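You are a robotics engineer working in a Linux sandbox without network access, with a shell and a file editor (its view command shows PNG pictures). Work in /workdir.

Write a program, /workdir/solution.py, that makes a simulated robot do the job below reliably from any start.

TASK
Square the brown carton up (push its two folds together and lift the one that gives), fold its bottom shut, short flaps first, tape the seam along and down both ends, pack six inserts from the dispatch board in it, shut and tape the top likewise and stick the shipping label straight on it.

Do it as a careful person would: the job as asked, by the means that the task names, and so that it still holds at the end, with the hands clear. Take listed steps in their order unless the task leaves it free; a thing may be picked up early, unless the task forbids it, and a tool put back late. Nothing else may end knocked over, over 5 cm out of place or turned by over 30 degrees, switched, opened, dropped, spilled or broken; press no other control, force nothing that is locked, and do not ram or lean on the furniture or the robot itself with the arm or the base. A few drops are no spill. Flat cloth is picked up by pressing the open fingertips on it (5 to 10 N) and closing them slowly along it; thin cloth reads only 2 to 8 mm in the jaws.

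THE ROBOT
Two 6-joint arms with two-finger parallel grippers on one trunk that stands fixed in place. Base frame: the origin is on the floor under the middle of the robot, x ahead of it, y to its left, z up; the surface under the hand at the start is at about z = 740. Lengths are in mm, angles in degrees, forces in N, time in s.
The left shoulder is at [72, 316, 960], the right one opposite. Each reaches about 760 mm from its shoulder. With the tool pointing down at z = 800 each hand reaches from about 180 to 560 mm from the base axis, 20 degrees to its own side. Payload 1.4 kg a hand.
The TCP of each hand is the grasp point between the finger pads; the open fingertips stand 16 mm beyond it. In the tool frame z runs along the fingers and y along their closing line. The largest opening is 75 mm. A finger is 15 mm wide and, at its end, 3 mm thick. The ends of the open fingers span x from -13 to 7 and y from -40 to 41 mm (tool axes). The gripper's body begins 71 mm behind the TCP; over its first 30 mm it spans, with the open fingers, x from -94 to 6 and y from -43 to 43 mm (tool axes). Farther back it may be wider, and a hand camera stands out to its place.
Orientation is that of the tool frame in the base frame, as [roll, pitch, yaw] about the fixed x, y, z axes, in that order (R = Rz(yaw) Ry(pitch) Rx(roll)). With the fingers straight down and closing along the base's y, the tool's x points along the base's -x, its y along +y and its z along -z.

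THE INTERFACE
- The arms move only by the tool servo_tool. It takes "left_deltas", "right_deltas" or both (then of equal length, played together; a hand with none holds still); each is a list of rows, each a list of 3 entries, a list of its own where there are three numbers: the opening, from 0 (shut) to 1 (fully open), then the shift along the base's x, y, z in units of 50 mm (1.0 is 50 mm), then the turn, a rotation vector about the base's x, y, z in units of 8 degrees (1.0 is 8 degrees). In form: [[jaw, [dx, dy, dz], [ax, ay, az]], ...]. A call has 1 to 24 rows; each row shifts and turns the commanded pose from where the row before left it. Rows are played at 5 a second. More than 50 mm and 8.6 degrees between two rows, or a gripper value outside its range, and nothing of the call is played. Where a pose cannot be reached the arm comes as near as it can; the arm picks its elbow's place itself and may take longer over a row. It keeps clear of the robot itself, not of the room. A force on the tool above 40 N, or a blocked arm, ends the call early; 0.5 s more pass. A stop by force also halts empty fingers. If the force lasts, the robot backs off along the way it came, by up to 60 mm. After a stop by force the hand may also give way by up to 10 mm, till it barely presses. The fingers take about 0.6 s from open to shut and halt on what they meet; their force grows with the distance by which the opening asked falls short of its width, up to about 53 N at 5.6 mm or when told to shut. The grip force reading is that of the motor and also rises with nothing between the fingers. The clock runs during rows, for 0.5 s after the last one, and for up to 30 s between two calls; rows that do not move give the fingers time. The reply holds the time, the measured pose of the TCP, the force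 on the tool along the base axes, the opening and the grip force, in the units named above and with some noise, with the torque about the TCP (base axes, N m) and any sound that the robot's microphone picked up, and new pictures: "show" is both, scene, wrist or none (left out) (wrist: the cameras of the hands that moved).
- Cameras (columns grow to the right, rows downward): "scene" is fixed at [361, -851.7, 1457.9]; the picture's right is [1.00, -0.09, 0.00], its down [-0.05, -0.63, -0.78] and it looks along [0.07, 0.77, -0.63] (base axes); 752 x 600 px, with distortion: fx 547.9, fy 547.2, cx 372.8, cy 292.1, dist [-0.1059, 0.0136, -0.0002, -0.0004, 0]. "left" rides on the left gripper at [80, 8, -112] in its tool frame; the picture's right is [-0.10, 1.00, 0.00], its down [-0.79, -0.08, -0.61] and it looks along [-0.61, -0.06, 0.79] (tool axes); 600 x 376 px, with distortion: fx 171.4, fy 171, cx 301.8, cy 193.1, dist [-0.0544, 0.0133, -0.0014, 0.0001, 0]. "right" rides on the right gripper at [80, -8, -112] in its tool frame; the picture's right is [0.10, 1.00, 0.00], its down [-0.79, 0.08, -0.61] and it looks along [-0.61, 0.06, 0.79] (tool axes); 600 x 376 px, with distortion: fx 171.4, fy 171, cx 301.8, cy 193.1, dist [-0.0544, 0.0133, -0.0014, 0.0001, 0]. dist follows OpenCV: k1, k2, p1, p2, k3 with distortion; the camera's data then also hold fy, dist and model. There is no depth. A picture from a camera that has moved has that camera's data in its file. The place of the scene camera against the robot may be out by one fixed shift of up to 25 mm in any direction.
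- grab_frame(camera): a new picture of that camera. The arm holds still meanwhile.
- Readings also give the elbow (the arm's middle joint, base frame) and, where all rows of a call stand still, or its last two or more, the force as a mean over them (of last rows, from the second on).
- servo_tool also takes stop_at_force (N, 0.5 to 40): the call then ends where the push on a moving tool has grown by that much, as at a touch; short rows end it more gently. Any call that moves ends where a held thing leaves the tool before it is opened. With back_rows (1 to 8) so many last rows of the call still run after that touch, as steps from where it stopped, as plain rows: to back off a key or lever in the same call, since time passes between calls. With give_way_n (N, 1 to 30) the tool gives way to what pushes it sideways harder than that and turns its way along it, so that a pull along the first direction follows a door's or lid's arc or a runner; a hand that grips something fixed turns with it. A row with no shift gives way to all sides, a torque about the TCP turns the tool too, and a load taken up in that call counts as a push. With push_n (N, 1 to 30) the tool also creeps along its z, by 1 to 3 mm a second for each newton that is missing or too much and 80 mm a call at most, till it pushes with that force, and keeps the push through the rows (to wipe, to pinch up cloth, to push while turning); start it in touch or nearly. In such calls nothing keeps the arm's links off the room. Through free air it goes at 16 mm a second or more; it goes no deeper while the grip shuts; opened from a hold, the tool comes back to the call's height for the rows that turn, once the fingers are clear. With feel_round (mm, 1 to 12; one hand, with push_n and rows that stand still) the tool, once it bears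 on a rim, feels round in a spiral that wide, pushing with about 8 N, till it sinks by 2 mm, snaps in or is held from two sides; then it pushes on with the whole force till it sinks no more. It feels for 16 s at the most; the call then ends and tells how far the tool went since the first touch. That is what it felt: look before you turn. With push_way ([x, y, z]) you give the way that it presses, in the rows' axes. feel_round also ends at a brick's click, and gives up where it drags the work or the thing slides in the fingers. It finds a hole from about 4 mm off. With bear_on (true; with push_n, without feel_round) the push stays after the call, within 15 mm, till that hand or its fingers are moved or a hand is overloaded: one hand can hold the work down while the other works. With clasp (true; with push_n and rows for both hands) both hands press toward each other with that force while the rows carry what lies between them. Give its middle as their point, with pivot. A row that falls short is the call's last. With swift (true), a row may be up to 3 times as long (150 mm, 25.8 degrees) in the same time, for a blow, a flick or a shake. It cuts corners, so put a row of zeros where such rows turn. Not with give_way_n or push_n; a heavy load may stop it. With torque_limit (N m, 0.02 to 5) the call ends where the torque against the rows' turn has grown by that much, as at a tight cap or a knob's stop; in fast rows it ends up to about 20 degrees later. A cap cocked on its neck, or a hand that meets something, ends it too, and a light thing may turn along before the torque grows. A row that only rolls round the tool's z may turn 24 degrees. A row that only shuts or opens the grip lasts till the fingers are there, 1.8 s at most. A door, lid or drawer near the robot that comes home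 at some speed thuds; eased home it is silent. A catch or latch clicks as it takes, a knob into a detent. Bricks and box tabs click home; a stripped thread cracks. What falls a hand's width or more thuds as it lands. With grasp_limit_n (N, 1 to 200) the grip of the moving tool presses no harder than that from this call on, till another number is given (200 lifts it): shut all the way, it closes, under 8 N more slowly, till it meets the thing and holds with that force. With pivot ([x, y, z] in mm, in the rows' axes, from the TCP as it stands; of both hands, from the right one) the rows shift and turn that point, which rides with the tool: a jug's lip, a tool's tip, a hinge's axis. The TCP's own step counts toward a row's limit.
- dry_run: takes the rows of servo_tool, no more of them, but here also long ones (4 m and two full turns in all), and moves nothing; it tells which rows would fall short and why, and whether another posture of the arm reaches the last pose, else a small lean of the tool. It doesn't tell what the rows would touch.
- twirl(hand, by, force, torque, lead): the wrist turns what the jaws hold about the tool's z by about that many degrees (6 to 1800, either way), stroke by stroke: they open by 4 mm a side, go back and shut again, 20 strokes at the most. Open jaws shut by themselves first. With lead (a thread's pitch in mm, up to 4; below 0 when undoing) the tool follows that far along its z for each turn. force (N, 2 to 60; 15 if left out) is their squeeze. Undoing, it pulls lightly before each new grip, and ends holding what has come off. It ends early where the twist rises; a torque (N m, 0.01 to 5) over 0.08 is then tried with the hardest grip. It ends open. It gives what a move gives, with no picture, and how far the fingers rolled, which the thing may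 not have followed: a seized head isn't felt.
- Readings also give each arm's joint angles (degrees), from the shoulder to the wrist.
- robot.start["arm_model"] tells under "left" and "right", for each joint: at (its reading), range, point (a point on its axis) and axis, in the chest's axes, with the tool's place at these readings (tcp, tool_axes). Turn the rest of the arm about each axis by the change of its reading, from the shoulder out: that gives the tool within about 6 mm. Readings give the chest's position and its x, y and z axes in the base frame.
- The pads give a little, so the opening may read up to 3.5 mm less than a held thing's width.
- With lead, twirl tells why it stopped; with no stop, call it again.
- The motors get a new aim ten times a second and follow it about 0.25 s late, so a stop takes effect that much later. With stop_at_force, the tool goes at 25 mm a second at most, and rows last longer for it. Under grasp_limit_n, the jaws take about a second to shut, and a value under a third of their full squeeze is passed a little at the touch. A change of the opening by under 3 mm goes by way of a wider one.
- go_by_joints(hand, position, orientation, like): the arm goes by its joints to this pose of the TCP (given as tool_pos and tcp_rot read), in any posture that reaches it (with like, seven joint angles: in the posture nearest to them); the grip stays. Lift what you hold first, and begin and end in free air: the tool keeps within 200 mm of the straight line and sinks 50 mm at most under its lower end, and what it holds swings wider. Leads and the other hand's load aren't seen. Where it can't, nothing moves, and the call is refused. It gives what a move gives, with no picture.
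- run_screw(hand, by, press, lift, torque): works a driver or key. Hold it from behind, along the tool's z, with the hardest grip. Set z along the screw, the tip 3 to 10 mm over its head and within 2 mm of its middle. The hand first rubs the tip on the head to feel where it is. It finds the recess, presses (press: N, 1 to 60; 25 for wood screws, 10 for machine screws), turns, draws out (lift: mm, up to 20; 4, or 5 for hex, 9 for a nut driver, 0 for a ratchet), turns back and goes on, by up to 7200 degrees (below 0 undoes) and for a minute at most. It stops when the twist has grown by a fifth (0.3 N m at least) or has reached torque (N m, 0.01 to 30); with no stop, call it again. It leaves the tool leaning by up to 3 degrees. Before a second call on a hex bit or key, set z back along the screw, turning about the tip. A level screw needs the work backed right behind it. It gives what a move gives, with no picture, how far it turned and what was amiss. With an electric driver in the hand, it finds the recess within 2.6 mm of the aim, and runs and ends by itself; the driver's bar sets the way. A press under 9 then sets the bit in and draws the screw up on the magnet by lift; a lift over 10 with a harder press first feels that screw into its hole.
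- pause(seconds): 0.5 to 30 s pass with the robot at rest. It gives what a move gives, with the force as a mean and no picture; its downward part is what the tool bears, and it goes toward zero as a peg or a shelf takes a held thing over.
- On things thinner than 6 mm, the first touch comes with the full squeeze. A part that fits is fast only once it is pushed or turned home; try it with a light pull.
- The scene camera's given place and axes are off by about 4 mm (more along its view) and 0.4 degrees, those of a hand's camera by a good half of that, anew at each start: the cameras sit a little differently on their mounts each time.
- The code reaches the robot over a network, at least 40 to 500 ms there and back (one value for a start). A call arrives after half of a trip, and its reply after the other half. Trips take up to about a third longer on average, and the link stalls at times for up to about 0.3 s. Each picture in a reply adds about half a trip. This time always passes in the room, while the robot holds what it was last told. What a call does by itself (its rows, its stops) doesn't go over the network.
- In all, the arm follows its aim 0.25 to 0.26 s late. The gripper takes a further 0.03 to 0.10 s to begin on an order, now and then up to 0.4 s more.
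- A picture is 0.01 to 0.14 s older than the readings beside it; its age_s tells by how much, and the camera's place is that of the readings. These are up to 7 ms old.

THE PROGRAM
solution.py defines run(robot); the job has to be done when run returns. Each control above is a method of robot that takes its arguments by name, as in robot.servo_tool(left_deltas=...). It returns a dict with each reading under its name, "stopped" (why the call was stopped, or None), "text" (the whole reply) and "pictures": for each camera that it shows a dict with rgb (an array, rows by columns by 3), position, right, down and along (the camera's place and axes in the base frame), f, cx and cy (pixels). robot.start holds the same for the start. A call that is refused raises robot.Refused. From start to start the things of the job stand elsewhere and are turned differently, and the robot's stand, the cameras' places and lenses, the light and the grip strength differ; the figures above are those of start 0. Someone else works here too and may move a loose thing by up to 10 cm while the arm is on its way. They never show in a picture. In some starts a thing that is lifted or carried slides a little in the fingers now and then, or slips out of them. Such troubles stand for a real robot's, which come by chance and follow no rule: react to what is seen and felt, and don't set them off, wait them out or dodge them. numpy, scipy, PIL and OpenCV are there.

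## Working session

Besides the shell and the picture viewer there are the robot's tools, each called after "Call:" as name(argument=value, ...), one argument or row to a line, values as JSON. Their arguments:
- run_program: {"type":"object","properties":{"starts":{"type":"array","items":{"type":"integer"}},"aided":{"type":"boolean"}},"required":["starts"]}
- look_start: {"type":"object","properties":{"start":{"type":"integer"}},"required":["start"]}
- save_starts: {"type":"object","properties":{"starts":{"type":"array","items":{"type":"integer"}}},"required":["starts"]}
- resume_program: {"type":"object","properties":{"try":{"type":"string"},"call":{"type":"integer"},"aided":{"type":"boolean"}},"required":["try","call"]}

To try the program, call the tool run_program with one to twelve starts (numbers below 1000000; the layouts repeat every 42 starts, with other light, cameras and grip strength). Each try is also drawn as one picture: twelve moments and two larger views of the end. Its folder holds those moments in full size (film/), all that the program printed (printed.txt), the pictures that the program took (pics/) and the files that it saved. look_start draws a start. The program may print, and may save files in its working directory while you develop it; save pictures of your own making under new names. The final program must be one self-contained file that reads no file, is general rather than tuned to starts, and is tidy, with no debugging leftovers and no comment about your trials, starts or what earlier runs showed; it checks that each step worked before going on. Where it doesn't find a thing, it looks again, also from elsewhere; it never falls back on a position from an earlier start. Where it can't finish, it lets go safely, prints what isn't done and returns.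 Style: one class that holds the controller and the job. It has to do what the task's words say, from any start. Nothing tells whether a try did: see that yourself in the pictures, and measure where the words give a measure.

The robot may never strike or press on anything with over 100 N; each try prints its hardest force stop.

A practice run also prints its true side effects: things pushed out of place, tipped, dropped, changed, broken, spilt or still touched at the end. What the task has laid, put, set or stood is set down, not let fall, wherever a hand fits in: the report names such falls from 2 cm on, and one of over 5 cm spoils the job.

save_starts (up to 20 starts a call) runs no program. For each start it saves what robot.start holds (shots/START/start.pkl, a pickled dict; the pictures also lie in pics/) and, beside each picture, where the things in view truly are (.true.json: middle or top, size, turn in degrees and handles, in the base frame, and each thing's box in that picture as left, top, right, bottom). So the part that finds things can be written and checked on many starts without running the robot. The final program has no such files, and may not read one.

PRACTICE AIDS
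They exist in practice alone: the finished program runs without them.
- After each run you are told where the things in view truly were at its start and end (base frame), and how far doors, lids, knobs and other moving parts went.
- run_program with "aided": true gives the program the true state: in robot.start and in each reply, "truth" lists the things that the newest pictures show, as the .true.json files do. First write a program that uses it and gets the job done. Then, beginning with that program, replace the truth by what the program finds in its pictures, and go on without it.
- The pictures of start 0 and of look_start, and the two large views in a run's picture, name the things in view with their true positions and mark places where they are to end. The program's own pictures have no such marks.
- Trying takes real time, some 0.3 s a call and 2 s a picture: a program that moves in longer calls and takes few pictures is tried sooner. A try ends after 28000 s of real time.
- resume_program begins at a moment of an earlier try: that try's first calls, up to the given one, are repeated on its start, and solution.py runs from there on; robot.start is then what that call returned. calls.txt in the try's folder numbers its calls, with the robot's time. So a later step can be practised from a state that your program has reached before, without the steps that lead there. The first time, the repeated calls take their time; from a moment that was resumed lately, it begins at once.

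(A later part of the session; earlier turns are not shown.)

```bash
cd /workdir; cat dev/src/30_cam.py dev/src/40_fit.py
```

```text
    # ---------------------------------------------------------------- cameras

    def picture(self, hand):
        """A picture, with what is needed to place its camera."""
        view = dict(self.call("grab_frame", camera=NAME[hand])["pictures"][NAME[hand]])
        camera = pose(place=view["position"]) @ aligned(view["along"], view["right"])
        joints = self.joints(hand, camera @ inverse(nominal_mount(hand)))
        view.update(hand=hand, joints=joints - self.offset[hand],
                    pose=forward(hand, joints) @ self.mount[hand])
        own = np.column_stack(self.balls(hand, joints, self.opening(hand) / 75, laden=False))
        other = np.column_stack(self.balls(-hand, self.joints(-hand), self.opening(-hand) / 75))
        slide = np.array([(-4, y, -66, 15) for y in np.linspace(-1, 1, 7) * (22 + 0.45 * self.opening(hand))])
        slide[:, :3] = put(forward(hand, joints), slide[:, :3])
        own = np.vstack([slide, own[np.linalg.norm(own[:, :3] - view["pose"][:3, 3], axis=1) > 72]])
        view["clear"] = self.unhidden(view, np.vstack([own + [0, 0, 0, 2], other + [0, 0, 0, 5]]))
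        return view

    @staticmethod
    def pixels(view, points):
        """Where points show in a picture; far outside it for those behind or beside the camera."""
        world = inverse(view["pose"]).astype(np.float32)
        x, y, depth = world[:3, :3] @ points.reshape(-1, 3).T.astype(np.float32) + world[:3, 3:]
        depth = np.maximum(depth, 1e-3)
        x, y = (x / depth).clip(-5, 5), (y / depth).clip(-5, 5)
        k1, k2, p1, p2, k3, fx, fy, cx, cy = map(float, [*view["dist"], *(view[k] for k in ("f", "fy", "cx", "cy"))])
        r2 = np.minimum(x * x + y * y, 6)
        gain = 1 + r2 * (k1 + r2 * (k2 + r2 * k3)) + 2 * (p1 * y + p2 * x)
        return np.stack([fx * (x * gain + p2 * r2) + cx, fy * (y * gain + p1 * r2) + cy],
                        -1).reshape(points.shape[:-1] + (2,))

    @staticmethod
    def sample(image, pixels):
        flat = pixels.reshape(-1, pixels.shape[-2], 2).astype(np.float32)
        out = cv2.remap(image, flat, None, cv2.INTER_LINEAR)
        return out.reshape(pixels.shape[:-1] + image.shape[2:])

    def unhidden(self, view, balls):
        """Mask of the picture that these balls leave free."""
        mask = np.ones(view["rgb"].shape[:2], np.uint8)
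        ring = stack(cos(np.arange(0, 360, 30)), sin(np.arange(0, 360, 30)), 0)
        for centre, radius in zip(balls[:, :3], balls[:, 3]):
            sight = centre - view["pose"][:3, 3]
            rim = centre + 1.1 * radius * rotate(aligned(sight, (0.3, 0.5, 0.8)), ring)
            rim = rim[unit(rim - view["pose"][:3, 3]) @ view["pose"][:3, 2] > 0.2]
            if len(rim) > 2:
                cv2.fillConvexPoly(mask, cv2.convexHull(self.pixels(view, rim).astype(np.int32)), 0)
        return mask

    @staticmethod
    def grid(height, pitch):
        """Points of a level map of the bench, ahead at the top and the left at the left."""
        return stack(np.arange(860, 140, -pitch)[:, None], np.arange(760, -760, -pitch), height)

    def from_above(self, view, points):
        """The picture laid onto a map's points, and how well it shows each."""
        pixels = self.pixels(view, points)
        sight = points - view["pose"][:3, 3]
        steep = -unit(sight)[..., 2]
        worth = self.sample(view["clear"], pixels) * (steep > 0.4) * steep ** 3
        return self.sample(view["rgb"], pixels), worth * 300 / max(sight[0, 0, 2] * -1, 200)

    def viewpoints(self, hand, target, distances, slopes, bearings=(0, 360), count=1500):
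        """Joint angles with a free arm and the target in the camera's open view."""
        slope, bearing, roll, distance, off = self.random.uniform(
            *np.transpose([slopes, bearings, (0, 360), distances, (8, 22)]), (count, 5)).T
        back = stack(cos(slope) * cos(bearing), cos(slope) * sin(bearing), sin(slope))
        tools = aligned(-back, stack(cos(roll), sin(roll), 0)) @ turn(Y, off)
        joints = solve(hand, placed(tools, self.mount[hand][:3, 3], target + distance[:, None] * back))
        joints = joints[self.slack(hand, joints) > 6]
        return joints[self.clearance(hand, joints) > 30]

    def park(self, hand):
        self.travel(hand, forward(hand, np.array([-35.0, -15, 115, 45, 90, 0])))

    # ---------------------------------------------------------------- calibration

    def tour(self):
        """Pictures of the bench from many postures of both arms."""
        self.things["unknown"] = [box(pose(), (180, -900, TABLE), (900, 900, 835)),
                                  box(pose(), (630, -900, TABLE), (900, 900, 1150))]
        views = []
        for hand in sorted(HANDS, key=lambda h: h * self.tool(h)[1, 3]):
            self.park(hand)
        for hand in HANDS:
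            chosen = [self.goal[hand]]
            for side, lowest in 3 * [(370, 55), (0, 65), (330, 45), (-230, 38)]:
                options = self.viewpoints(hand, np.array([460, side * hand, 760]), (250, 420),
                                          (lowest, 90), count=3000)
                options = options[self.slack(hand, options) > 10]
                novelty = np.linalg.norm((options[:, None] - chosen) * [1.3, 1, 1, 1.3, 1.2, 0.7], axis=-1)
                chosen.append(options[novelty.min(1).argmax()])
            for joints in sorted(chosen[1:], key=lambda q: q[5] + 0.4 * q[0]):
                self.travel(hand, forward(hand, joints), jaw=0)
                views.append(self.picture(hand))
            self.park(hand)
        return views

    def features(self, view):
        """Marks in a picture: their places on the map, looks, rays and whether they are print."""
        points = self.grid(775, 1.6)
        image, worth = self.from_above(view, points)
        grey = cv2.cvtColor(image, cv2.COLOR_RGB2GRAY)
        sift = cv2.SIFT_create(contrastThreshold=0.02, edgeThreshold=6)
        found = sift.detect(grey, cv2.erode((worth > 0).astype(np.uint8), np.ones((11, 11))))
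        marks = {(k.pt, k.size): cv2.KeyPoint(*k.pt, k.size, 0, octave=k.octave)
                 for k in found if k.size < 16}
        if len(marks) < 3:
            return None
        marks, looks = sift.compute(grey, list(marks.values()))
        at = np.array([k.pt for k in marks])
        places = points[0, 0] - 1.6 * stack(at[:, 1], at[:, 0], 0)
        pale = cv2.dilate(image.min(-1), np.ones((9, 9)))
        return (places, np.sqrt(looks / looks.sum(1, keepdims=True)),
                unit(put(inverse(view["pose"]), places)), self.sample(pale, at) > 0.7 * pale.max())

    def matches(self, views):
        """Marks seen in two pictures: the pictures' numbers, both rays, and whether they are print."""
        marks, out = [self.features(view) for view in views], []
        for (i, a), (j, b) in itertools.combinations(enumerate(marks), 2):
            if a and b:
                unlike = 1 - a[1] @ b[1].T
                unlike[np.linalg.norm(a[0][:, None] - b[0], axis=-1) > 90] = 2
                mate, (first, second) = unlike.argmin(1), np.partition(unlike, 1).T[:2]
                k = np.flatnonzero((unlike.argmin(0)[mate] == np.arange(len(mate)))
                                   & (first < 0.7 * second) & (first < 0.1))
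                k = self.random.permutation(k)[:60]
                out.append((np.full(len(k), i), np.full(len(k), j), a[2][k], b[2][mate[k]], a[3][k]))
        return [np.concatenate(part) for part in zip(*out)]

    def calibrate(self, views):
        """Finds the joints' zero errors and the cameras' mounts that make the pictures agree.

        Each picture may also turn a little by itself, for the play in the joints.
        """
        first, second, rays_a, rays_b, printed = self.matches(views)
        doubt = np.r_[np.tile([1.5, 0.5, 0.5, 3, 3, 3, 1.2, 1.2, 1.2, 0.2, 0.2, 0.2], 2),
                      np.full(3 * len(views), 0.2)]
        hands = np.array([view["hand"] for view in views])
        joints = np.array([view["joints"] for view in views])

        def unpack(values):
            values = values * doubt
            arms = {h: (v[:6], nominal_mount(h) @ shift(*v[6:9]) @ turn(v[9:]))
                    for h, v in zip(HANDS, values[:24].reshape(2, 12))}
            cameras = turn(values[24:].reshape(-1, 3))
            for hand, (offset, mount) in arms.items():
                own = hands == hand
                cameras[own] = forward(hand, joints[own] + offset) @ mount @ cameras[own]
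            return arms, cameras

        def misses(values):
            """By how many pixels two rays miss, the height where they meet, and pixels per mm of it."""
            cameras = unpack(values)[1]
            a, b = rotate(cameras[first], rays_a), rotate(cameras[second], rays_b)
            base, normal = cameras[second, :3, 3] - cameras[first, :3, 3], np.cross(a, b)
            spans = np.hypot(*(np.linalg.norm(np.cross(base, ray), axis=1) for ray in (a, b)))
            reach = dot(np.cross(base, b), normal) / dot(normal, normal)
            return (171 * dot(base, normal) / spans, cameras[first, 2, 3] + reach * a[:, 2],
                    0.2 * np.linalg.norm(normal, axis=1))

        values = np.zeros(len(doubt))
        for scale in (14, 10, 7, 5, 3.5, 2.5, 2, 1.5, 1.2, 1, 0.8, 0.7, 0.7):
            across, height, gain = misses(values)
            known = np.where(height > LABEL_TOP - 20.5, LABEL_TOP, BOARD_TOP + INSERT_HEIGHT)
            flat = printed & (abs(height - known) < 5 * scale + 4) & (scale < 3)
            trials = [misses(values + 1e-3 * e) for e in np.eye(len(values))]
            miss = np.r_[across, (height - known) * gain]
            slopes = np.array([np.r_[t[0] - across, (t[1] - height) * gain] for t in trials]) / 1e-3
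            weight = np.r_[abs(height - 820) < 110 + 10 * scale, flat] / (1 + (miss / scale) ** 2) ** 2
            weight /= 3 * min(scale, 2) ** 2
            values -= np.linalg.solve(slopes * weight @ slopes.T + np.eye(len(values)),
                                      slopes @ (weight * miss) + values)
        pairs = (hands[first] + hands[second])[abs(across) < 1]
        if min((pairs == kind).sum() for kind in (-2, 0, 2)) < 40:
            raise RuntimeError("the pictures do not agree")
        arms, cameras = unpack(values)
        for hand, (offset, mount) in arms.items():
            self.goal[hand] = self.goal[hand] + offset - self.offset[hand]
            self.offset[hand], self.mount[hand] = offset, mount
        for view, camera in zip(views, cameras):
            view["pose"] = camera

    # ---------------------------------------------------------------- finding things

    def edges(self, view, blur):
        """The picture's edges as vectors of twice their direction, spread over so many pixels; and its mask."""
        if "edges" not in view:
            image = np.log(cv2.GaussianBlur(view["rgb"].astype(np.float32), (0, 0), 0.8) + 15)
            image = np.dstack([image.mean(-1), 1.5 * (image[..., 0] - image[..., 2])])
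            slope = (cv2.Scharr(image, -1, 1, 0) + 1j * cv2.Scharr(image, -1, 0, 1)) / 32
            doubled = (slope ** 2).sum(-1)
            power, across = abs(doubled), np.angle(doubled) / 2
            at, step = stack(*np.indices(power.shape)[::-1]), stack(np.cos(across), np.sin(across))
            ridge = power >= np.maximum(self.sample(power, at + step), self.sample(power, at - step))
            doubled *= -1.0 * ridge * view["clear"] / (power + 0.025 ** 2)
            view["edges"] = stack(doubled.real, doubled.imag).astype(np.float32)
        spread = cv2.GaussianBlur(view["edges"], (0, 0), blur) * (2.5 * blur)
        spread /= np.maximum(1, np.hypot(spread[..., :1], spread[..., 1:]))
        return np.dstack([spread, view["clear"]])

    def rate(self, shape, rows, views, maps, hiding, most=None):
        """For rows of values, the share of a shape's edges that the pictures show there.

        What the shape hides of itself is judged from the first row.
        """
        parts = shape(rows)
        first = [(frame[0], half) for frame, half in parts]
        wires = [outline(half) for _, half in parts]
        points = np.vstack([put(frame, wire[0]) for (frame, _), wire in zip(first, wires)])
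        owner = np.repeat(range(len(parts)), [wire.shape[1] for wire in wires])
        wires = np.concatenate(wires, 1).astype(np.float32)
        frames = np.stack([frame[:, :3] for frame, _ in parts], 1).astype(np.float32)
        scores, total = np.zeros(len(rows)), np.full(len(rows), 10.0)
        for view, edges in zip(views, maps):
            seen = np.flatnonzero(~hidden(points, view["pose"][:3, 3], [*first, *hiding]))
            seen = np.sort(self.random.permutation(seen)[:most])
            for chunk in np.array_split(np.arange(len(rows)), 1 + len(rows) // 500) if len(seen) else ():
                start, end = self.pixels(view, np.concatenate(
                    [wires[:, None, seen[owner[seen] == i]] @ np.swapaxes(frames[chunk, i, :, :3], 1, 2)
                     + frames[chunk, None, i, :, 3] for i in np.unique(owner[seen])], 2))
                (x, y), (a, b, clear) = np.moveaxis(end - start, -1, 0), np.moveaxis(self.sample(edges, start), -1, 0)
                scores[chunk] += ((a * (x * x - y * y) + b * 2 * x * y) / (x * x + y * y + 0.02)).clip(0).sum(1)
                total[chunk] += (0.2 + 0.8 * clear).sum(1)
        return scores / total

    def fit(self, shape, views, guess, spread, hiding=()):
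        """The values, within their spread from the guess, that lay a shape best onto the edges; and how well.

        Rival candidates are improved by random steps, in ever sharper pictures, while the worst drop out.
        """
        guess, spread = np.array(guess, float), np.array(spread, float)
        corners = np.stack([put(frame, sign * half) for sign in (1, -1) for frame, half
                            in shape(guess + np.eye(len(guess) + 1, len(guess), -1))], 1)
        grain = np.minimum(1.5 / np.linalg.norm(corners[1:] - corners[0], axis=-1).max(1).clip(0.01), spread) + 1e-9
        count = int(np.clip(2 * np.prod(np.maximum(spread / (4 * grain), 1)), 300, 30000))
        rows = np.vstack([guess, guess + spread * self.random.uniform(-1, 1, (count, len(guess)))])
        rivals = min(32, 4 + count // 300)
        for blur in (6, 4, 2.6, 1.7, 1.2):
            maps = [self.edges(view, blur) for view in views]
            for _ in range(3):
                scores = self.rate(shape, rows, views, maps, hiding, 70 if rivals > 8 else 200)
                rows = rows[np.argsort(0.006 * (((rows - guess) / (spread + 1e-9)) ** 2).sum(1) - scores)]
                elite = []
                while len(elite) < rivals and len(rows):
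                    near = (abs(rows - rows[0]) < 2 * blur * grain).all(1)
                    elite.append(np.resize(rows[near], (6, len(guess))))
                    rows = rows[~near]
                parents = np.repeat(np.vstack(elite), max(6, 36 // len(elite)), 0)
                noise = self.random.normal(0, 0.5 * blur * grain, parents.shape)
                noise *= self.random.random(noise.shape) < 3 / np.count_nonzero(spread)
                rows = np.vstack([*elite, parents + noise]).clip(guess - spread, guess + spread)
            rivals = rivals // 2 + 1 if blur > 2 else 1
        best = elite[0].mean(0)
        return best, self.rate(shape, best[None], views, maps, hiding)[0]

    def showing(self, views, place, radius, count):
        """The pictures that show the surroundings of a place best."""
        ring = stack(place[0] + radius * cos(np.arange(0, 360, 30)), place[1] + radius * sin(np.arange(0, 360, 30)), 770)

        def worth(view):
            sight = view["pose"][:3, 3] - ring
            return np.mean(self.sample(view["clear"], self.pixels(view, ring)) * sight[:, 2] / dot(sight, sight))

        return sorted(views, key=worth)[-count:]

    def shape(self, name, posture=None):
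        if name in INSERTS:
            low = self.footing(name)
            return block(48, 72, low, low + INSERT_HEIGHT)
        return SHAPES.get(name, lambda values: carton_parts(values, posture or self.posture))

    def footing(self, insert):
        """The height of what an insert lies on."""
        place = np.r_[self.known.get(insert, self.known["dispatch board"])[:2], TABLE + 4]
        return BOARD_TOP if box_distance(place, self.things["dispatch board"][0]) < 5 else TABLE

    def note(self, name, values):
        """Takes these values as the thing's state."""
        self.known[name] = np.array(values, float)
        self.things[name] = self.shape(name)(self.known[name])
        if name == "label":
            self.things["feeder"] = [box(level(values), (-64, -40, TABLE), (64, 90, LABEL_TOP))]

    def survey(self, views):
        """Finds everything on the bench."""
        def find(name, guess, spread):
            guess, spread = np.array(guess, float), np.array(spread, float)
            rough = self.fit(self.shape(name), self.showing(views, guess, 1.2 * spread[:2].max(), 10), guess, spread)[0]
            spread[:3] = np.minimum(spread[:3], (10, 10, 3))
            values, found = self.fit(self.shape(name), self.showing(views, rough, 80, 8), rough, spread)
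            print("   found", name, values[:4], round(found, 2))  # DEBUG
            if found < (0.15 if name == "table edge" else 0.3):
                raise RuntimeError(f"the {name} is not to be seen")
            self.note(name, values)
            return values

        find("table edge", (280, 0, 0), (140, 0, 10))
        find("leaflet", (720, 0, 0), (150, 200, 12))
        find("carton", np.r_[450, -50, 90, FLAT, np.zeros(8)], np.r_[170, 170, 90, np.zeros(9)])
        board = find("taping board", (450, -420, -90), (170, 170, 25))
        find("gun", board + [0, 60, 90], (110, 110, 30))
        find("label", board + [45, -60, 0], (110, 110, 20))
        board = find("dispatch board", (450, 350, 0), (170, 200, 90))
        for name, place in zip(INSERTS, itertools.product((-41, 41), (-102, 0, 102), (0,))):
            find(name, np.r_[put(level(board), place)[:2], board[2]], (30, 40, 25))
        del self.things["unknown"]

    def face(self, hand, target, distance, anew=False):
        """Brings a hand's camera to a view of the target from its own side: the nearest, or any."""
        for slopes, bearings, spread in (((38, 62), (25, 85), 30), ((30, 90), (10, 120), 70)):
            options = self.viewpoints(hand, target, distance + np.array([-spread, spread]), slopes,
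                                      sorted(180 - hand * np.array(bearings)), 2500)
            if len(options):
                away = np.linalg.norm(options - self.goal[hand], axis=1) * (not anew)
                self.travel(hand, forward(hand, options[away.argmin()]), jaw=0)
                return self.picture(hand)
        raise RuntimeError(f"the {NAME[hand]} hand finds no place to look from")

    def others(self, name):
        return [part for other, parts in self.things.items() if other not in (name, "table") for part in parts]

    def glance(self, hand, name, spread):
        """Finds a thing in one picture from where the hand is, and returns that picture."""
        view = self.picture(hand)
        values, found = self.fit(self.shape(name), [view], self.known[name], spread, self.others(name))
        print("   glance", name, values, round(found, 2))  # DEBUG
        if found < 0.55 * SURE:
            raise RuntimeError(f"the {name} has gone from its place")
        self.note(name, values)
        return view

    def search(self, name, posture, guess, spread, views):
        """Fits a thing all round a guess, but not where things that look the same lie."""
        shape, hiding = self.shape(name, posture), self.others(name)
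        twins = [(*put(frame, (0, y, 0)), 36) for other, ((frame, _), *_) in self.things.items()
                 if name in INSERTS and other in INSERTS and other != name for y in (-16, 16)]
        masked = [{**{key: part for key, part in view.items() if key != "edges"},
                   "clear": view["clear"] & self.unhidden(view, np.reshape(twins, (-1, 4)))} for view in views]
        wide = np.r_[120, 120, 90 if name in INSERTS else 35, np.minimum(spread[3:], 1)]
        values, found = self.fit(shape, views, self.fit(shape, masked, guess, wide, hiding)[0], spread, hiding)
        print("   look wide", name, posture, values, round(found, 2))  # DEBUG
        return values, found, posture

    def look(self, name, spread, hands=HANDS, views=()):
        """Finds a thing near where it is expected; else all round there, in other postures and from other places."""
        guess, spread, views = self.known[name], np.array(spread, float), list(views)
        target, rivals = balance(self.things[name]), self.rivals if name == "carton" else []
        for attempt in range(3):
            if attempt or not views:
                views += [self.face(hand, target, 350 if name == "carton" else 260, attempt) for hand in hands]
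            fits = [(*self.fit(self.shape(name), views, guess, spread, self.others(name)), self.posture)]
            print("   look", name, fits[0][0], round(fits[0][1], 2))  # DEBUG
            near = (abs(fits[0][0] - guess) < 0.6 * spread)[:3].all()
            for number, (posture, values) in enumerate([(self.posture, guess), *rivals]):
                if max(fit[1] for fit in fits) > SURE * (0.8 if number == 1 else 0.9 if near else 1):
                    break
                fits.append(self.search(name, posture, values, spread, views))
            values, found, posture = max(fits, key=lambda fit: fit[1])
            if found > SURE * (0.85 - 0.07 * attempt):
                self.posture = posture
                rivals.clear()
                self.note(name, values)
                return values
        raise RuntimeError(f"the {name} is not to be seen")
```

```bash
cd /workdir; cat dev/src/50_square.py dev/src/55_fold.py
```

```text
    # ---------------------------------------------------------------- squaring up

    def look_at_carton(self, skew=5, flaps=(3, 3, 3, 3), place=30):
        return self.look("carton", np.r_[place, place, place / 3, skew, flaps, np.zeros(4)])

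    def expect(self, place=None, skew=None, flaps=None):
        """Notes what a step should have made of the carton."""
        values = self.known["carton"].copy()
        for where, new in ((slice(0, 3), place), (3, skew), (slice(4, 8), flaps)):
            if new is not None:
                values[where] = new
        self.note("carton", values)

    def gap(self, places, length, width):
        """Distance from the other things of a rectangle on the table, for rows of x, y and yaw."""
        rim = outline(np.array([length / 2, width / 2, 1]))[0]
        rim = rim[rim[:, 2] > 0][::2] * [1, 1, 0]
        points = put(level(places)[..., None, :, :], np.vstack([rim + 745 * Z, rim + 780 * Z]))
        return np.min([box_distance(points, part).min(-1) for name, parts in self.things.items()
                       if name not in ("table", "table edge", "robot", "carton") for part in parts], 0)

    def on_table(self, places):
        """How far places lie beyond the table's near edge."""
        return put(inverse(level(self.known["table edge"])), np.asarray(places) * [1, 1, 0])[..., 0]

    def slide(self, place):
        """Slides the flat carton with two fingertips pressed on it."""
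        path, ways = level(np.linspace(self.known["carton"][:3], place, 7)), {}
        for hand in HANDS:
            def way(along, lean, pitch):
                return placed(sideways(hand, lean, pitch), HEEL, put(
                    path[np.r_[0, 0:7, 6]], stack(hand * along, 0, TABLE + 12 + np.r_[45, np.zeros(7), 45])))
            ways[hand] = way(*self.choose("slide the carton", lambda *o: self.rating(
                hand, way(*o), 0, ignore=("table", "carton")), (115, 80), (25, 40, 10), (85, 70, 55, 40, 28)))
        self.approach(ways)
        self.move({h: ways[h][1] for h in HANDS}, step=12)
        self.track({h: ways[h][np.r_[1:8, 7, 7]] for h in HANDS}, dict.fromkeys(HANDS, level(np.zeros((9, 3)))),
                   -4 * Z, 7, free=(1, 1, 0))
        self.move({h: ways[h][7:] for h in HANDS})
        self.expect(place)

    def shove(self):
        """Brings the flat carton to where its folds are easy to get at. Tells whether it had to."""
        start = self.known["carton"][:3]
        places = start + self.random.uniform(-1, 1, (900, 3)) ** 3 * [110, 90, 25]
        places[:450, 2] += 90 - start[2]
        places[0] = start
        gaps = self.gap(places, 414, 274)
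        worth = (np.minimum(gaps / 22, 1) - abs(places[:, 2] - 90) / 50 - abs(places[:, 1] + 40) / 700
                 - np.maximum(abs(places[:, 0] - 420) - 30, 0) / 200
                 - np.maximum(125 - self.on_table(places), 0) / 40)
        for i in np.argsort(-worth):
            if worth[i] < worth[0] + 0.25:
                return False
            path = np.linspace(start, places[i], 7)
            if self.gap(path, 414, 274).min() > min(gaps[0] - 1, 8):
                break
        print("   shove", start, path[-1], gaps[0], gaps[i])  # DEBUG
        self.slide(path[-1])
        return True

    def floor_frame(self):
        """The frame on the floor under the middle of the wall that the lying carton rests on."""
        return level(self.known["carton"]) @ shift(85 * cos(self.known["carton"][3]))

    @staticmethod
    def fingers_at(hand, floor, along, across, height, lean, pitch, jaw=0):
        """Fingers that lean out along the lying carton, the outer one's end at this place."""
        tool = floor @ turn(X, pitch) @ aligned(stack(-hand * sin(lean), 0, -cos(lean)), Y)
        return placed(tool, TIP + stack(0, 37.5 * hand * jaw, 0),
                      put(floor, stack(along, across, height + 10 * abs(sin(pitch)))))

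    def lift_fold(self, attempt):
        """Pushes the folds together, lifts the right one until the walls are past square, and lets it back.

        The left fingertip bears on the table, so that it does not run away with the carton if the right one slips.
        """
        floor, flat = self.floor_frame(), self.known["carton"][3] < 12
        rest = FLAT if flat else self.known["carton"][3]
        inward, slide, pitches = floor[:3, 0], 105 * (rest < 20), (0, -10, -20, -30, -40, 10)
        skews = np.maximum(rest, [0, 0, 0, 8 + 3 * (attempt % 2), 16, 28, 40, 52, 65, 78, 90, 103, 116])

        def stop(out, across, lean, pitch):
            step = np.arange(7)
            return self.fingers_at(LEFT, floor, 123 + out * (step < 2) - slide * (step > 3) + 40 * (step > 5), across,
                                   TABLE + np.array([70, 1, 0, 10, 10, 2, 40]), np.where(step < 5, lean, 55), pitch)

        def lift(out, across, lean, pitch):
            step = np.arange(len(skews))
            return self.fingers_at(RIGHT, floor, -123 - 170 * cos(skews) - out * (step < 2), across,
                                   TABLE - np.interp(skews, (28, 90), (6, 14)) + 170 * sin(skews) + 70 * (step == 0),
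                                   lean + (15 - lean) * np.interp(skews, (16, 52), (0, 1)), pitch)

        clear = {"jaw": 0, "ignore": ("table", "carton")}
        left = stop(*self.choose("stop the fold", lambda *o: self.rating(LEFT, stop(*o), **clear),
                                 (14, 9), (0, 15, -15, 30, -30), (26, 18), pitches))
        right = lift(*self.choose("lift the fold", lambda *o: self.rating(RIGHT, lift(*o), **clear),
                                  (14, 9), (0, 15, -15, 30, -30), (-15, -8, 0), pitches))
        joints = solve(RIGHT, right[3])
        lag = twist(right[3], forward(RIGHT, joints + lean_for(RIGHT, joints, TIP, inward)))
        most = min(21 + min(attempt, 3), 132 / np.linalg.norm(lag[0]), 28 / np.linalg.norm(lag[1])) - self.failures
        push = np.interp(skews, (12, 16, 28, 52, 78), (most, 14, 7, 5, 3.5))[:, None]
        stay = -np.minimum(push, 7 + push / 4) * inward - (1 + push / 2) * Z
        push = push * inward + np.interp(skews, (52, 90), (0.6, -3))[:, None] * Z
        print("   most", round(most, 1))  # DEBUG

        def press(held, steps):
            self.move({LEFT: left[[held] * len(steps)], RIGHT: right[steps]}, {LEFT: stay[steps], RIGHT: push[steps]}, step=8)

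        def span():
            return np.linalg.norm(put(self.tool(LEFT), TIP) - put(self.tool(RIGHT), TIP))

        self.approach({LEFT: left, RIGHT: right})
        self.move({LEFT: left[1], RIGHT: right[1]}, step=12)
        self.move({LEFT: left[[2, 2]], RIGHT: right[[2, 2]]},
                  {h: np.outer((0, -6 * h), inward) - np.outer((1, 1.5), Z) for h in HANDS}, step=4)
        wide = span()
        self.move({LEFT: left[2], RIGHT: right[3]}, {LEFT: -7 * Z - 6 * inward, RIGHT: 0.6 * Z + 6 * inward}, step=8)
        self.rivals = [("lying", np.r_[put(floor, (-85 * cos(skew), 0, 0))[:2], self.known["carton"][2], skew, np.zeros(8)])
                       for skew in (28, 55, 15, 42, 70)]
        print("   span", round(wide), round(span()))  # DEBUG
        if not flat or wide - span() < 16:
            press(2, [3, 3, 3, 4, 5, 6])
        print("   span", round(wide), round(span()))  # DEBUG
        if flat and not (11 < wide - span() < 48 and self.tool(RIGHT)[2, 3] > TABLE + 75):
            self.move({LEFT: left[[2, 2, 1, 0]], RIGHT: right[[4, 2, 1, 0]]},
                      {h: np.outer((3, 2, 0, 0), -h * inward) for h in HANDS}, step=12)
            return
        press(2, [7, 8, 9, 10])
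        self.move({LEFT: left[3]}, {LEFT: -3.5 * inward}, step=10, rest=False)
        right = eased(RIGHT, pose(place=-slide * inward) @ right)
        self.move({LEFT: left[4], RIGHT: right[10]}, {LEFT: -4 * inward, RIGHT: 2.5 * inward - Z}, step=10)
        press(5, [10, 11, 12])
        self.move({RIGHT: [*right[10:6:-1], eased(RIGHT, pose(place=30 * (Z - inward)) @ right[7])],
                   LEFT: left[[5, 5, 5, 5, 6]]}, {h: np.outer((2, 1, 0, 0, 0), -h * inward) for h in HANDS}, step=14)
        self.expect(np.r_[put(floor, (85 * cos(125) - slide * 0.75, 0, 0))[:2], self.known["carton"][2]], 55)

    def overbend(self):
        """Takes the upper right edge between the open fingers and leans the carton far over to the left.

        The left hand stops the lower edge until the pressure from above keeps it from sliding.
        """
        floor, rest = self.floor_frame(), self.known["carton"][3]
        inward, pitches = floor[:3, 0], (0, -10, -20, -30, -40, 10)
        skews = np.r_[rest, rest, np.linspace(rest, 110, 5), 124, 138, 124, 110, 96, 96]
        out, up = np.array([[28, 28] + 10 * [0] + [25], [55, 5] + 9 * [0] + [5, 55]])
        push = (np.outer([0, 0, 1.5, 3, 3, 3, 1.5, 1, 1, 0.5, 0, 0, 0], inward)
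                - np.outer([0, 0, 0, 1, 2, 4, 8, 8, 9, 6, 3, 0, 0], Z))

        def stop(lean, across, pitch):
            return self.fingers_at(LEFT, floor, 123 + np.array([25, 20, 0, 30, 75]), across,
                                   TABLE + np.array([50, 4, 1, 25, 90]), lean - np.array([0, 0, 0, 0, 15]), pitch)

        def astride(across, pitch):
            along = -123 - out - 170 * cos(skews) - 25 * np.tan(np.radians(np.maximum(skews, 60) - 90))
            return self.fingers_at(RIGHT, floor, along, across, TABLE - 21 + up + 170 * sin(skews), 30, pitch, 0.66)

        left = stop(*self.choose("stop the edge", lambda *o: self.rating(LEFT, stop(*o), 0, ignore=("table", "carton")),
                                 (55, 48, 40), (0, 15, -15, 30, -30), pitches))
        right = astride(*self.choose("bend the carton", lambda *o: self.rating(RIGHT, astride(*o), 0.66, ignore=("carton",)),
                                     (0, 15, -15, 30), pitches))
        self.approach({LEFT: left, RIGHT: right}, {RIGHT: 0.66})
        self.move({LEFT: left[1:3], RIGHT: right[1:3]}, {LEFT: np.outer((0, -1), Z), RIGHT: push[1:3]}, step=10)
        self.move({LEFT: left[[2] * 4], RIGHT: right[3:7]}, {LEFT: -2 * Z - 3 * inward, RIGHT: push[3:7]}, step=8)
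        self.move({LEFT: left[2:]}, step=20)
        self.move({RIGHT: right[7:9]}, {RIGHT: push[7:9]}, step=8)
        self.call("pause", seconds=4)
        self.move({RIGHT: right[9:]}, {RIGHT: push[9:]}, step=14)
        self.expect(np.r_[floor[:2, 3], self.known["carton"][2]], 88)

    def square_up(self):
        shoves = lifts = 0
        for _ in range(12):
            self.look_at_carton(skew=35 if self.known["carton"][3] > 12 else 7 * bool(self.rivals), flaps=np.zeros(4), place=45)
            skew = self.known["carton"][3]
            if skew > 84:
                return
            if skew > 40:
                self.overbend()
            elif skew < 12 and shoves < 2 and self.shove():
                shoves += 1
            else:
                self.lift_fold(lifts)
                shoves, lifts = 1, lifts + 1
        raise RuntimeError("the carton does not stay square")

    # ---------------------------------------------------------------- moving the carton, folding its flaps

    def free_place(self, x, y, yaw):
        """The place nearest to this one where the standing carton is on the table and clear of the other things."""
        shifts = self.random.uniform(-1, 1, (600, 3)) ** 3 * [130, 130, 0]
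        places = shifts + [x, y, yaw]
        lack = (np.maximum(25 - self.gap(places, 250, 180), 0)
                + np.maximum(97 + 20 * abs(cos(yaw)) - self.on_table(places), 0))
        return places[np.argmin(np.linalg.norm(shifts, axis=1) + 5 * lack)]

    def tumble(self, posture, place, flaps):
        """Clasps the carton between two fingertips and sets it down at the place in this posture.

        Held on the near side of its balance point it swings over as it is lifted; held above, it stays as it is.
        """
        square, half = (90, 122) if self.posture == "lying" else (180, 87)
        before, after, over = self.known["carton"], np.r_[place, 90, flaps], posture != self.posture
        hold = (0, 0, 30) if not over else (-60, 0, 2) if posture == "on end" else (-33, 0, -1)
        start = pose(place=balance(self.things["carton"])) @ turn(Z, before[2] - square) @ shift(*hold)
        end = pose(place=balance(carton_parts(after, posture))) @ turn(Z, after[2] - square)
        corners = put(inverse(start), np.vstack([put(frame, sizes * list(itertools.product((-1, 1), repeat=3)))
                                                 for frame, sizes in self.things["carton"]]))
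        share = np.array([0, 0, 0, 0, 0.2, 0.4, 0.6, 0.8, 1, 1, 1, 1])
        clear = np.array([0, 0, 0, 35, 35, 35, 35, 35, 35, 15, -8, 0]) * (1 if over else 0.1)
        out = half + np.r_[30, np.zeros(10), 35]
        path = blend(start, end, share) @ shift(-0.6 * share * np.maximum(clear, 0))
        path[:, 2, 3] = TABLE + clear - rotate(turn(Y, 90 * over * share)[:, None], corners)[..., 2].min(1)
        ways, choices = {}, (((55, 62, 45, 35), (42, 30, 54, 18), (60, 45)) if over else
                             ((45, 55, 35, 25, 15), (70, 85, 55, 40), (0,)))
        for hand in HANDS:
            def way(lean, pitch, sweep, roll):
                return placed(path @ sideways(hand, lean, pitch + sweep * share) @ turn(Z, hand * roll),
                              TIP + np.multiply.outer(cos(roll), HEEL - TIP), put(path, np.outer(hand * out, Y)))

            ways[hand] = way(*self.choose("clasp the carton", lambda *o: self.touching(hand, way(*o), 0, 1),
                                          *choices, (0, 30, -30, -60, 60, -90)))
        self.approach(ways)
        self.rivals = [(self.posture, before), (posture, after)]
        if posture == "on end":
            self.rivals.insert(0, ("upright", after + 80 * np.eye(12)[0]))
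        squeeze = np.array([0] + 9 * [5] + [0])[:, None] * path[1:, :3, 1]
        for rows, step in ((slice(0, 2), 6), (slice(2, 8), 12), (slice(8, 11), 9)):
            self.move({h: ways[h][1:][rows] for h in HANDS},
                      {h: (0.7 * Z * (clear[1:, None] > 0) - h * squeeze)[rows] for h in HANDS}, step=step)
        self.posture = posture
        self.note("carton", after)

    def at_flap(self, flap, angles, reach, tool, point=HEEL, off=0, along=0):
        """Poses of the shut fingers on a flap's outer face, so far from its crease; and the flap's axes.

        The tool's turn is given as if the flap's crease ran along x.
        """
        values = self.known["carton"] + np.multiply.outer(angles - self.known["carton"][4 + flap], np.eye(12)[4 + flap])
        frame = carton_parts(values, self.posture)[4 + flap][0]
        tool = turn(Z, self.known["carton"][2] - (90 if flap % 2 else 180)) @ tool
        return placed(tool, point, put(frame, stack(along, 2 + off, reach - FLAP / 2))), frame

    def fold_short_flaps(self, furthest):
        """Presses both short flaps in at once, far enough for them to stay down."""
        flap = {LEFT: 1, RIGHT: 3}

        def way(hand, pitch, off=0):
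            angles = np.r_[np.linspace(min(self.known["carton"][4 + flap[hand]], 50), furthest, 11), furthest]
            lean = np.interp(angles, (0, 40, 90, 120, 140, 160), (50, 42, 38, 33, 24, 11))
            return self.at_flap(flap[hand], angles, 66, sideways(hand, lean, pitch),
                                HEEL + np.outer(np.interp(angles, (60, 120), (0, 1)), TOE - HEEL), off)

        pitch = {h: self.choose("fold a short flap", lambda p: self.rating(h, way(h, p)[0], 0, ignore=("carton",)),
                                (88, 78, 68, 58, 98))[0] for h in HANDS}
        self.approach({h: way(h, pitch[h], 30)[0] for h in HANDS})
        self.move({h: way(h, pitch[h])[0][0] for h in HANDS}, step=12, rest=False)
        self.track(*({h: way(h, pitch[h])[i] for h in HANDS} for i in (0, 1)), -2 * Y, 9)
        self.move({h: way(h, pitch[h])[0][[9, 8, 7, 6, 4, 2, 1]] for h in HANDS}, step=15)
        self.expect(flaps=self.known["carton"][4:8] * [1, 0, 1, 0] + [0, 85, 0, 85])

    def drag(self, place, flaps=None):
        """Pinches a standing long flap and slides the carton round by it. Leaves the flap leaning out, clear of the short ones."""
        places = level(np.linspace(self.known["carton"][:3], place, 7))
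        path = places[np.r_[0, 0:7, 6, 6]] @ inverse(places[0])
        bent = shift(z=-FLAP / 2) @ turn(X, -12 * (np.arange(10) > 7)) @ shift(z=FLAP + np.r_[35, -20, 7 * [-17], 35])

        def way(flap, along, tilt, about):
            frames = np.array([frame for frame, _ in self.things["carton"][4:8]])
            return path @ frames[flap.astype(int)] @ bent @ shift(along) @ turn(Y, 180 + tilt) @ turn(Z, about)

        flaps = flaps or [flap for flap in (0, 2) if self.known["carton"][4 + flap] < self.known["carton"][6 - flap] + 20]
        found = {h: self.best(lambda *o: self.touching(h, way(*o), 0.7, 1),
                              flaps, (0, 35, -35, 70, -70), (0, 20, -20, 38, -38, 50, -50), (0, 180))
                 for h in HANDS if not self.load[h]}
        hand = max(found, key=lambda h: found[h][0])
        print("   choose drag", hand, found[hand][1], round(found[hand][0], 2))  # DEBUG
        poses = way(*found[hand][1])
        self.approach({hand: poses}, {hand: 0.7})
        self.move({hand: poses[1]}, step=15)
        self.grip(hand, 0)
        if self.opening(hand) < 1:
            self.grip(hand, 0.7)
            return self.move({hand: poses[0]})
        if not np.allclose(places[0], places[-1]):
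            self.track({hand: poses[np.r_[2:8, 7]]}, {hand: places}, 0 * Z, 5, free=(1, 1, 0))
        self.move({hand: poses[7:9]}, step=12)
        self.grip(hand, 0.7)
        self.move({hand: poses[9]})
        self.expect(place)
        if place[2] > 225:
            values = self.known["carton"]
            self.note("carton", np.r_[values[:4] - [0, 0, 180, 0], np.roll(values[4:].reshape(2, 4), 2, 1).ravel()])

    def fold_long_flap(self, hand):
        """Folds the long flap on a hand's side down once, so that it leans inward. The other hand steadies the carton."""
        flap, hands = 1 + hand, HANDS if hand == LEFT else (RIGHT,)
        along = self.hold_flap() if hand == RIGHT else 0
        angles = np.linspace(min(self.known["carton"][4 + flap], 30), 99, 9)

        def way(h, pitch, lean, off=0):
            if h == hand:
                return self.at_flap(flap, angles, 64, sideways(h, lean - angles / 13, pitch), off=off, along=along)
            return self.at_flap(0, 0 * angles, -18, sideways(h, lean, pitch), off=off)

        grip = {h: self.choose("fold a long flap", lambda *o: self.rating(h, way(h, *o)[0], 0, ignore=("carton",)),
                               (58, 45, 70, 32, 82), (55, 45, 35)) for h in hands}
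        self.approach({h: way(h, *grip[h], 25)[0][:1] for h in hands})
        self.move({h: way(h, *grip[h])[0][0] for h in hands}, step=10, rest=False)
        self.track(*({h: way(h, *grip[h])[i] for h in hands} for i in (0, 1)), -1.5 * Y, 7)
        self.move({h: way(h, *grip[h], 22)[0][[7, 5, 2]] for h in hands}, step=18)
        if hand == RIGHT:
            self.let_flap_go()
        self.expect(flaps=np.where(np.arange(4) == flap, 45, self.known["carton"][4:8]))

    def fold_over_short_flaps(self):
        """The right hand lies across both short flaps, which would jam a long one. The left turns the far one in by its corner."""
        values, near = self.known["carton"], self.things["carton"][4]
        carton, angles = carton_frame(values, self.posture), np.r_[values[6], np.linspace(values[6], 54, 6), 67, 80, 60]
        flaps, half = carton_parts(values + np.outer(angles - values[6], np.eye(12)[6]), self.posture)[6]

        def pinch(tilt, along, about):
            return (flaps @ shift(-along, 0, FLAP / 2 - 18) @ turn(Y, 180 - tilt) @ turn(Z, about)
                    @ shift(z=np.r_[-50, np.zeros(8), -55]))

        def bridge(across, yaw, roll):
            tool = carton @ turn(Z, yaw) @ aligned((cos(48), 0, -sin(48)), Z) @ turn(Z, roll)
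            return eased(RIGHT, placed(tool, HEEL, put(carton, stack([25, 55, 55], across, [155, 85, 39]))))

        def rating(hand, ways, *parts):
            return np.minimum(self.rating(hand, ways, 0.1, ignore=("carton",)),
                              self.room(hand, solve(hand, ways), 0, parts=parts).min(-1) / 20 + 0.5)

        left = pinch(*self.choose("turn a long flap", lambda *o: rating(LEFT, pinch(*o), near),
                                  (60, 70, 50, 78), (98, 88), (180, 0)))
        right = bridge(*self.choose("hold the short flaps", lambda *o: rating(RIGHT, bridge(*o), near, *zip(flaps[3:7], 4 * [half])),
                                    (45, 55, 35, 25), (8, 16, 0, -8), (0, 10, -10, 20, -20)))
        self.approach({LEFT: left, RIGHT: right}, {LEFT: 0.6})
        self.move({LEFT: left[1]}, step=15)
        self.grip(LEFT, 0)
        if self.opening(LEFT) > 1:
            self.move({LEFT: left[[1, 1]], RIGHT: right[1:]}, {h: np.outer((0, -3), Z) for h in HANDS}, step=12)
            self.move({LEFT: left[2:7]}, {LEFT: -3 * Z}, step=14)
            self.move({RIGHT: right[1::-1]}, step=15)
            self.move({LEFT: left[7:9]}, {LEFT: -2 * Z}, step=14)
            self.call("pause", seconds=3)
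            self.expect(flaps=(values[4], 86, 45, 86))
            left = left[:7:-1]
        self.grip(LEFT, 0.3)
        self.move({LEFT: left[0]}, step=15)

    def stands_at(self, place, within):
        miss = self.known["carton"][:3] - place
        return max(abs(miss[0]), abs(miss[1]) / 1.5, 3 * abs(wrap(miss[2], 180))) < within

    def bring(self, place, within):
        """Moves the carton until it is seen at the place."""
        for attempt in range(5):
            if self.stands_at(place, within + 4 * max(attempt - 1, 0)):
                return
            values = self.known["carton"]
            goal = np.r_[place[:2], values[2] - wrap(values[2] - place[2] - 20, 180) - 20]
            if self.posture == "on end" or values[[4, 6]].min() > 30:
                self.tumble(self.posture, goal, values[4:])
                self.look_at_carton(flaps=np.where(values[4:8] < 85, 6, 0))
            else:
                self.drag(goal)
                self.look_at_carton(flaps=np.full(4, 10))
        raise RuntimeError("the carton does not come to its place")

    def fold_shut(self):
        """Folds the short flaps in, and the long ones over them at the place for taping."""
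        self.look_at_carton(flaps=np.full(4, 45))
        for attempt in range(4):
            if self.known["carton"][[5, 7]].min() > 65 - 4 * attempt:
                break
            self.bring(self.free_place(425, -22, 90), 25)
            for flap in (0, 2):
                if self.known["carton"][4 + flap] > (-2 if attempt or self.failures else 4):
                    self.drag(self.known["carton"][:3], [flap])
                    self.look_at_carton(flaps=np.full(4, 10))
            self.fold_short_flaps(160 if self.posture == "on flaps" else 138)
            self.look_at_carton(flaps=(5, 45, 5, 45))
        else:
            raise RuntimeError("the short flaps do not stay down")
        for attempt in range(6):
            right, left = self.known["carton"][[4, 6]] > 30
            if not (right or left) and (attempt or self.posture == "upright"):
                self.bring(self.free_place(435, -25, 90), 22)
                self.fold_over_short_flaps()
            else:
                self.bring(self.taping_place(), 16)
                if right and left:
                    return
                self.fold_long_flap(RIGHT if left else LEFT)
            self.look_at_carton(flaps=(45, 14, 45, 14))
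        raise RuntimeError("the long flaps do not stay folded")
```

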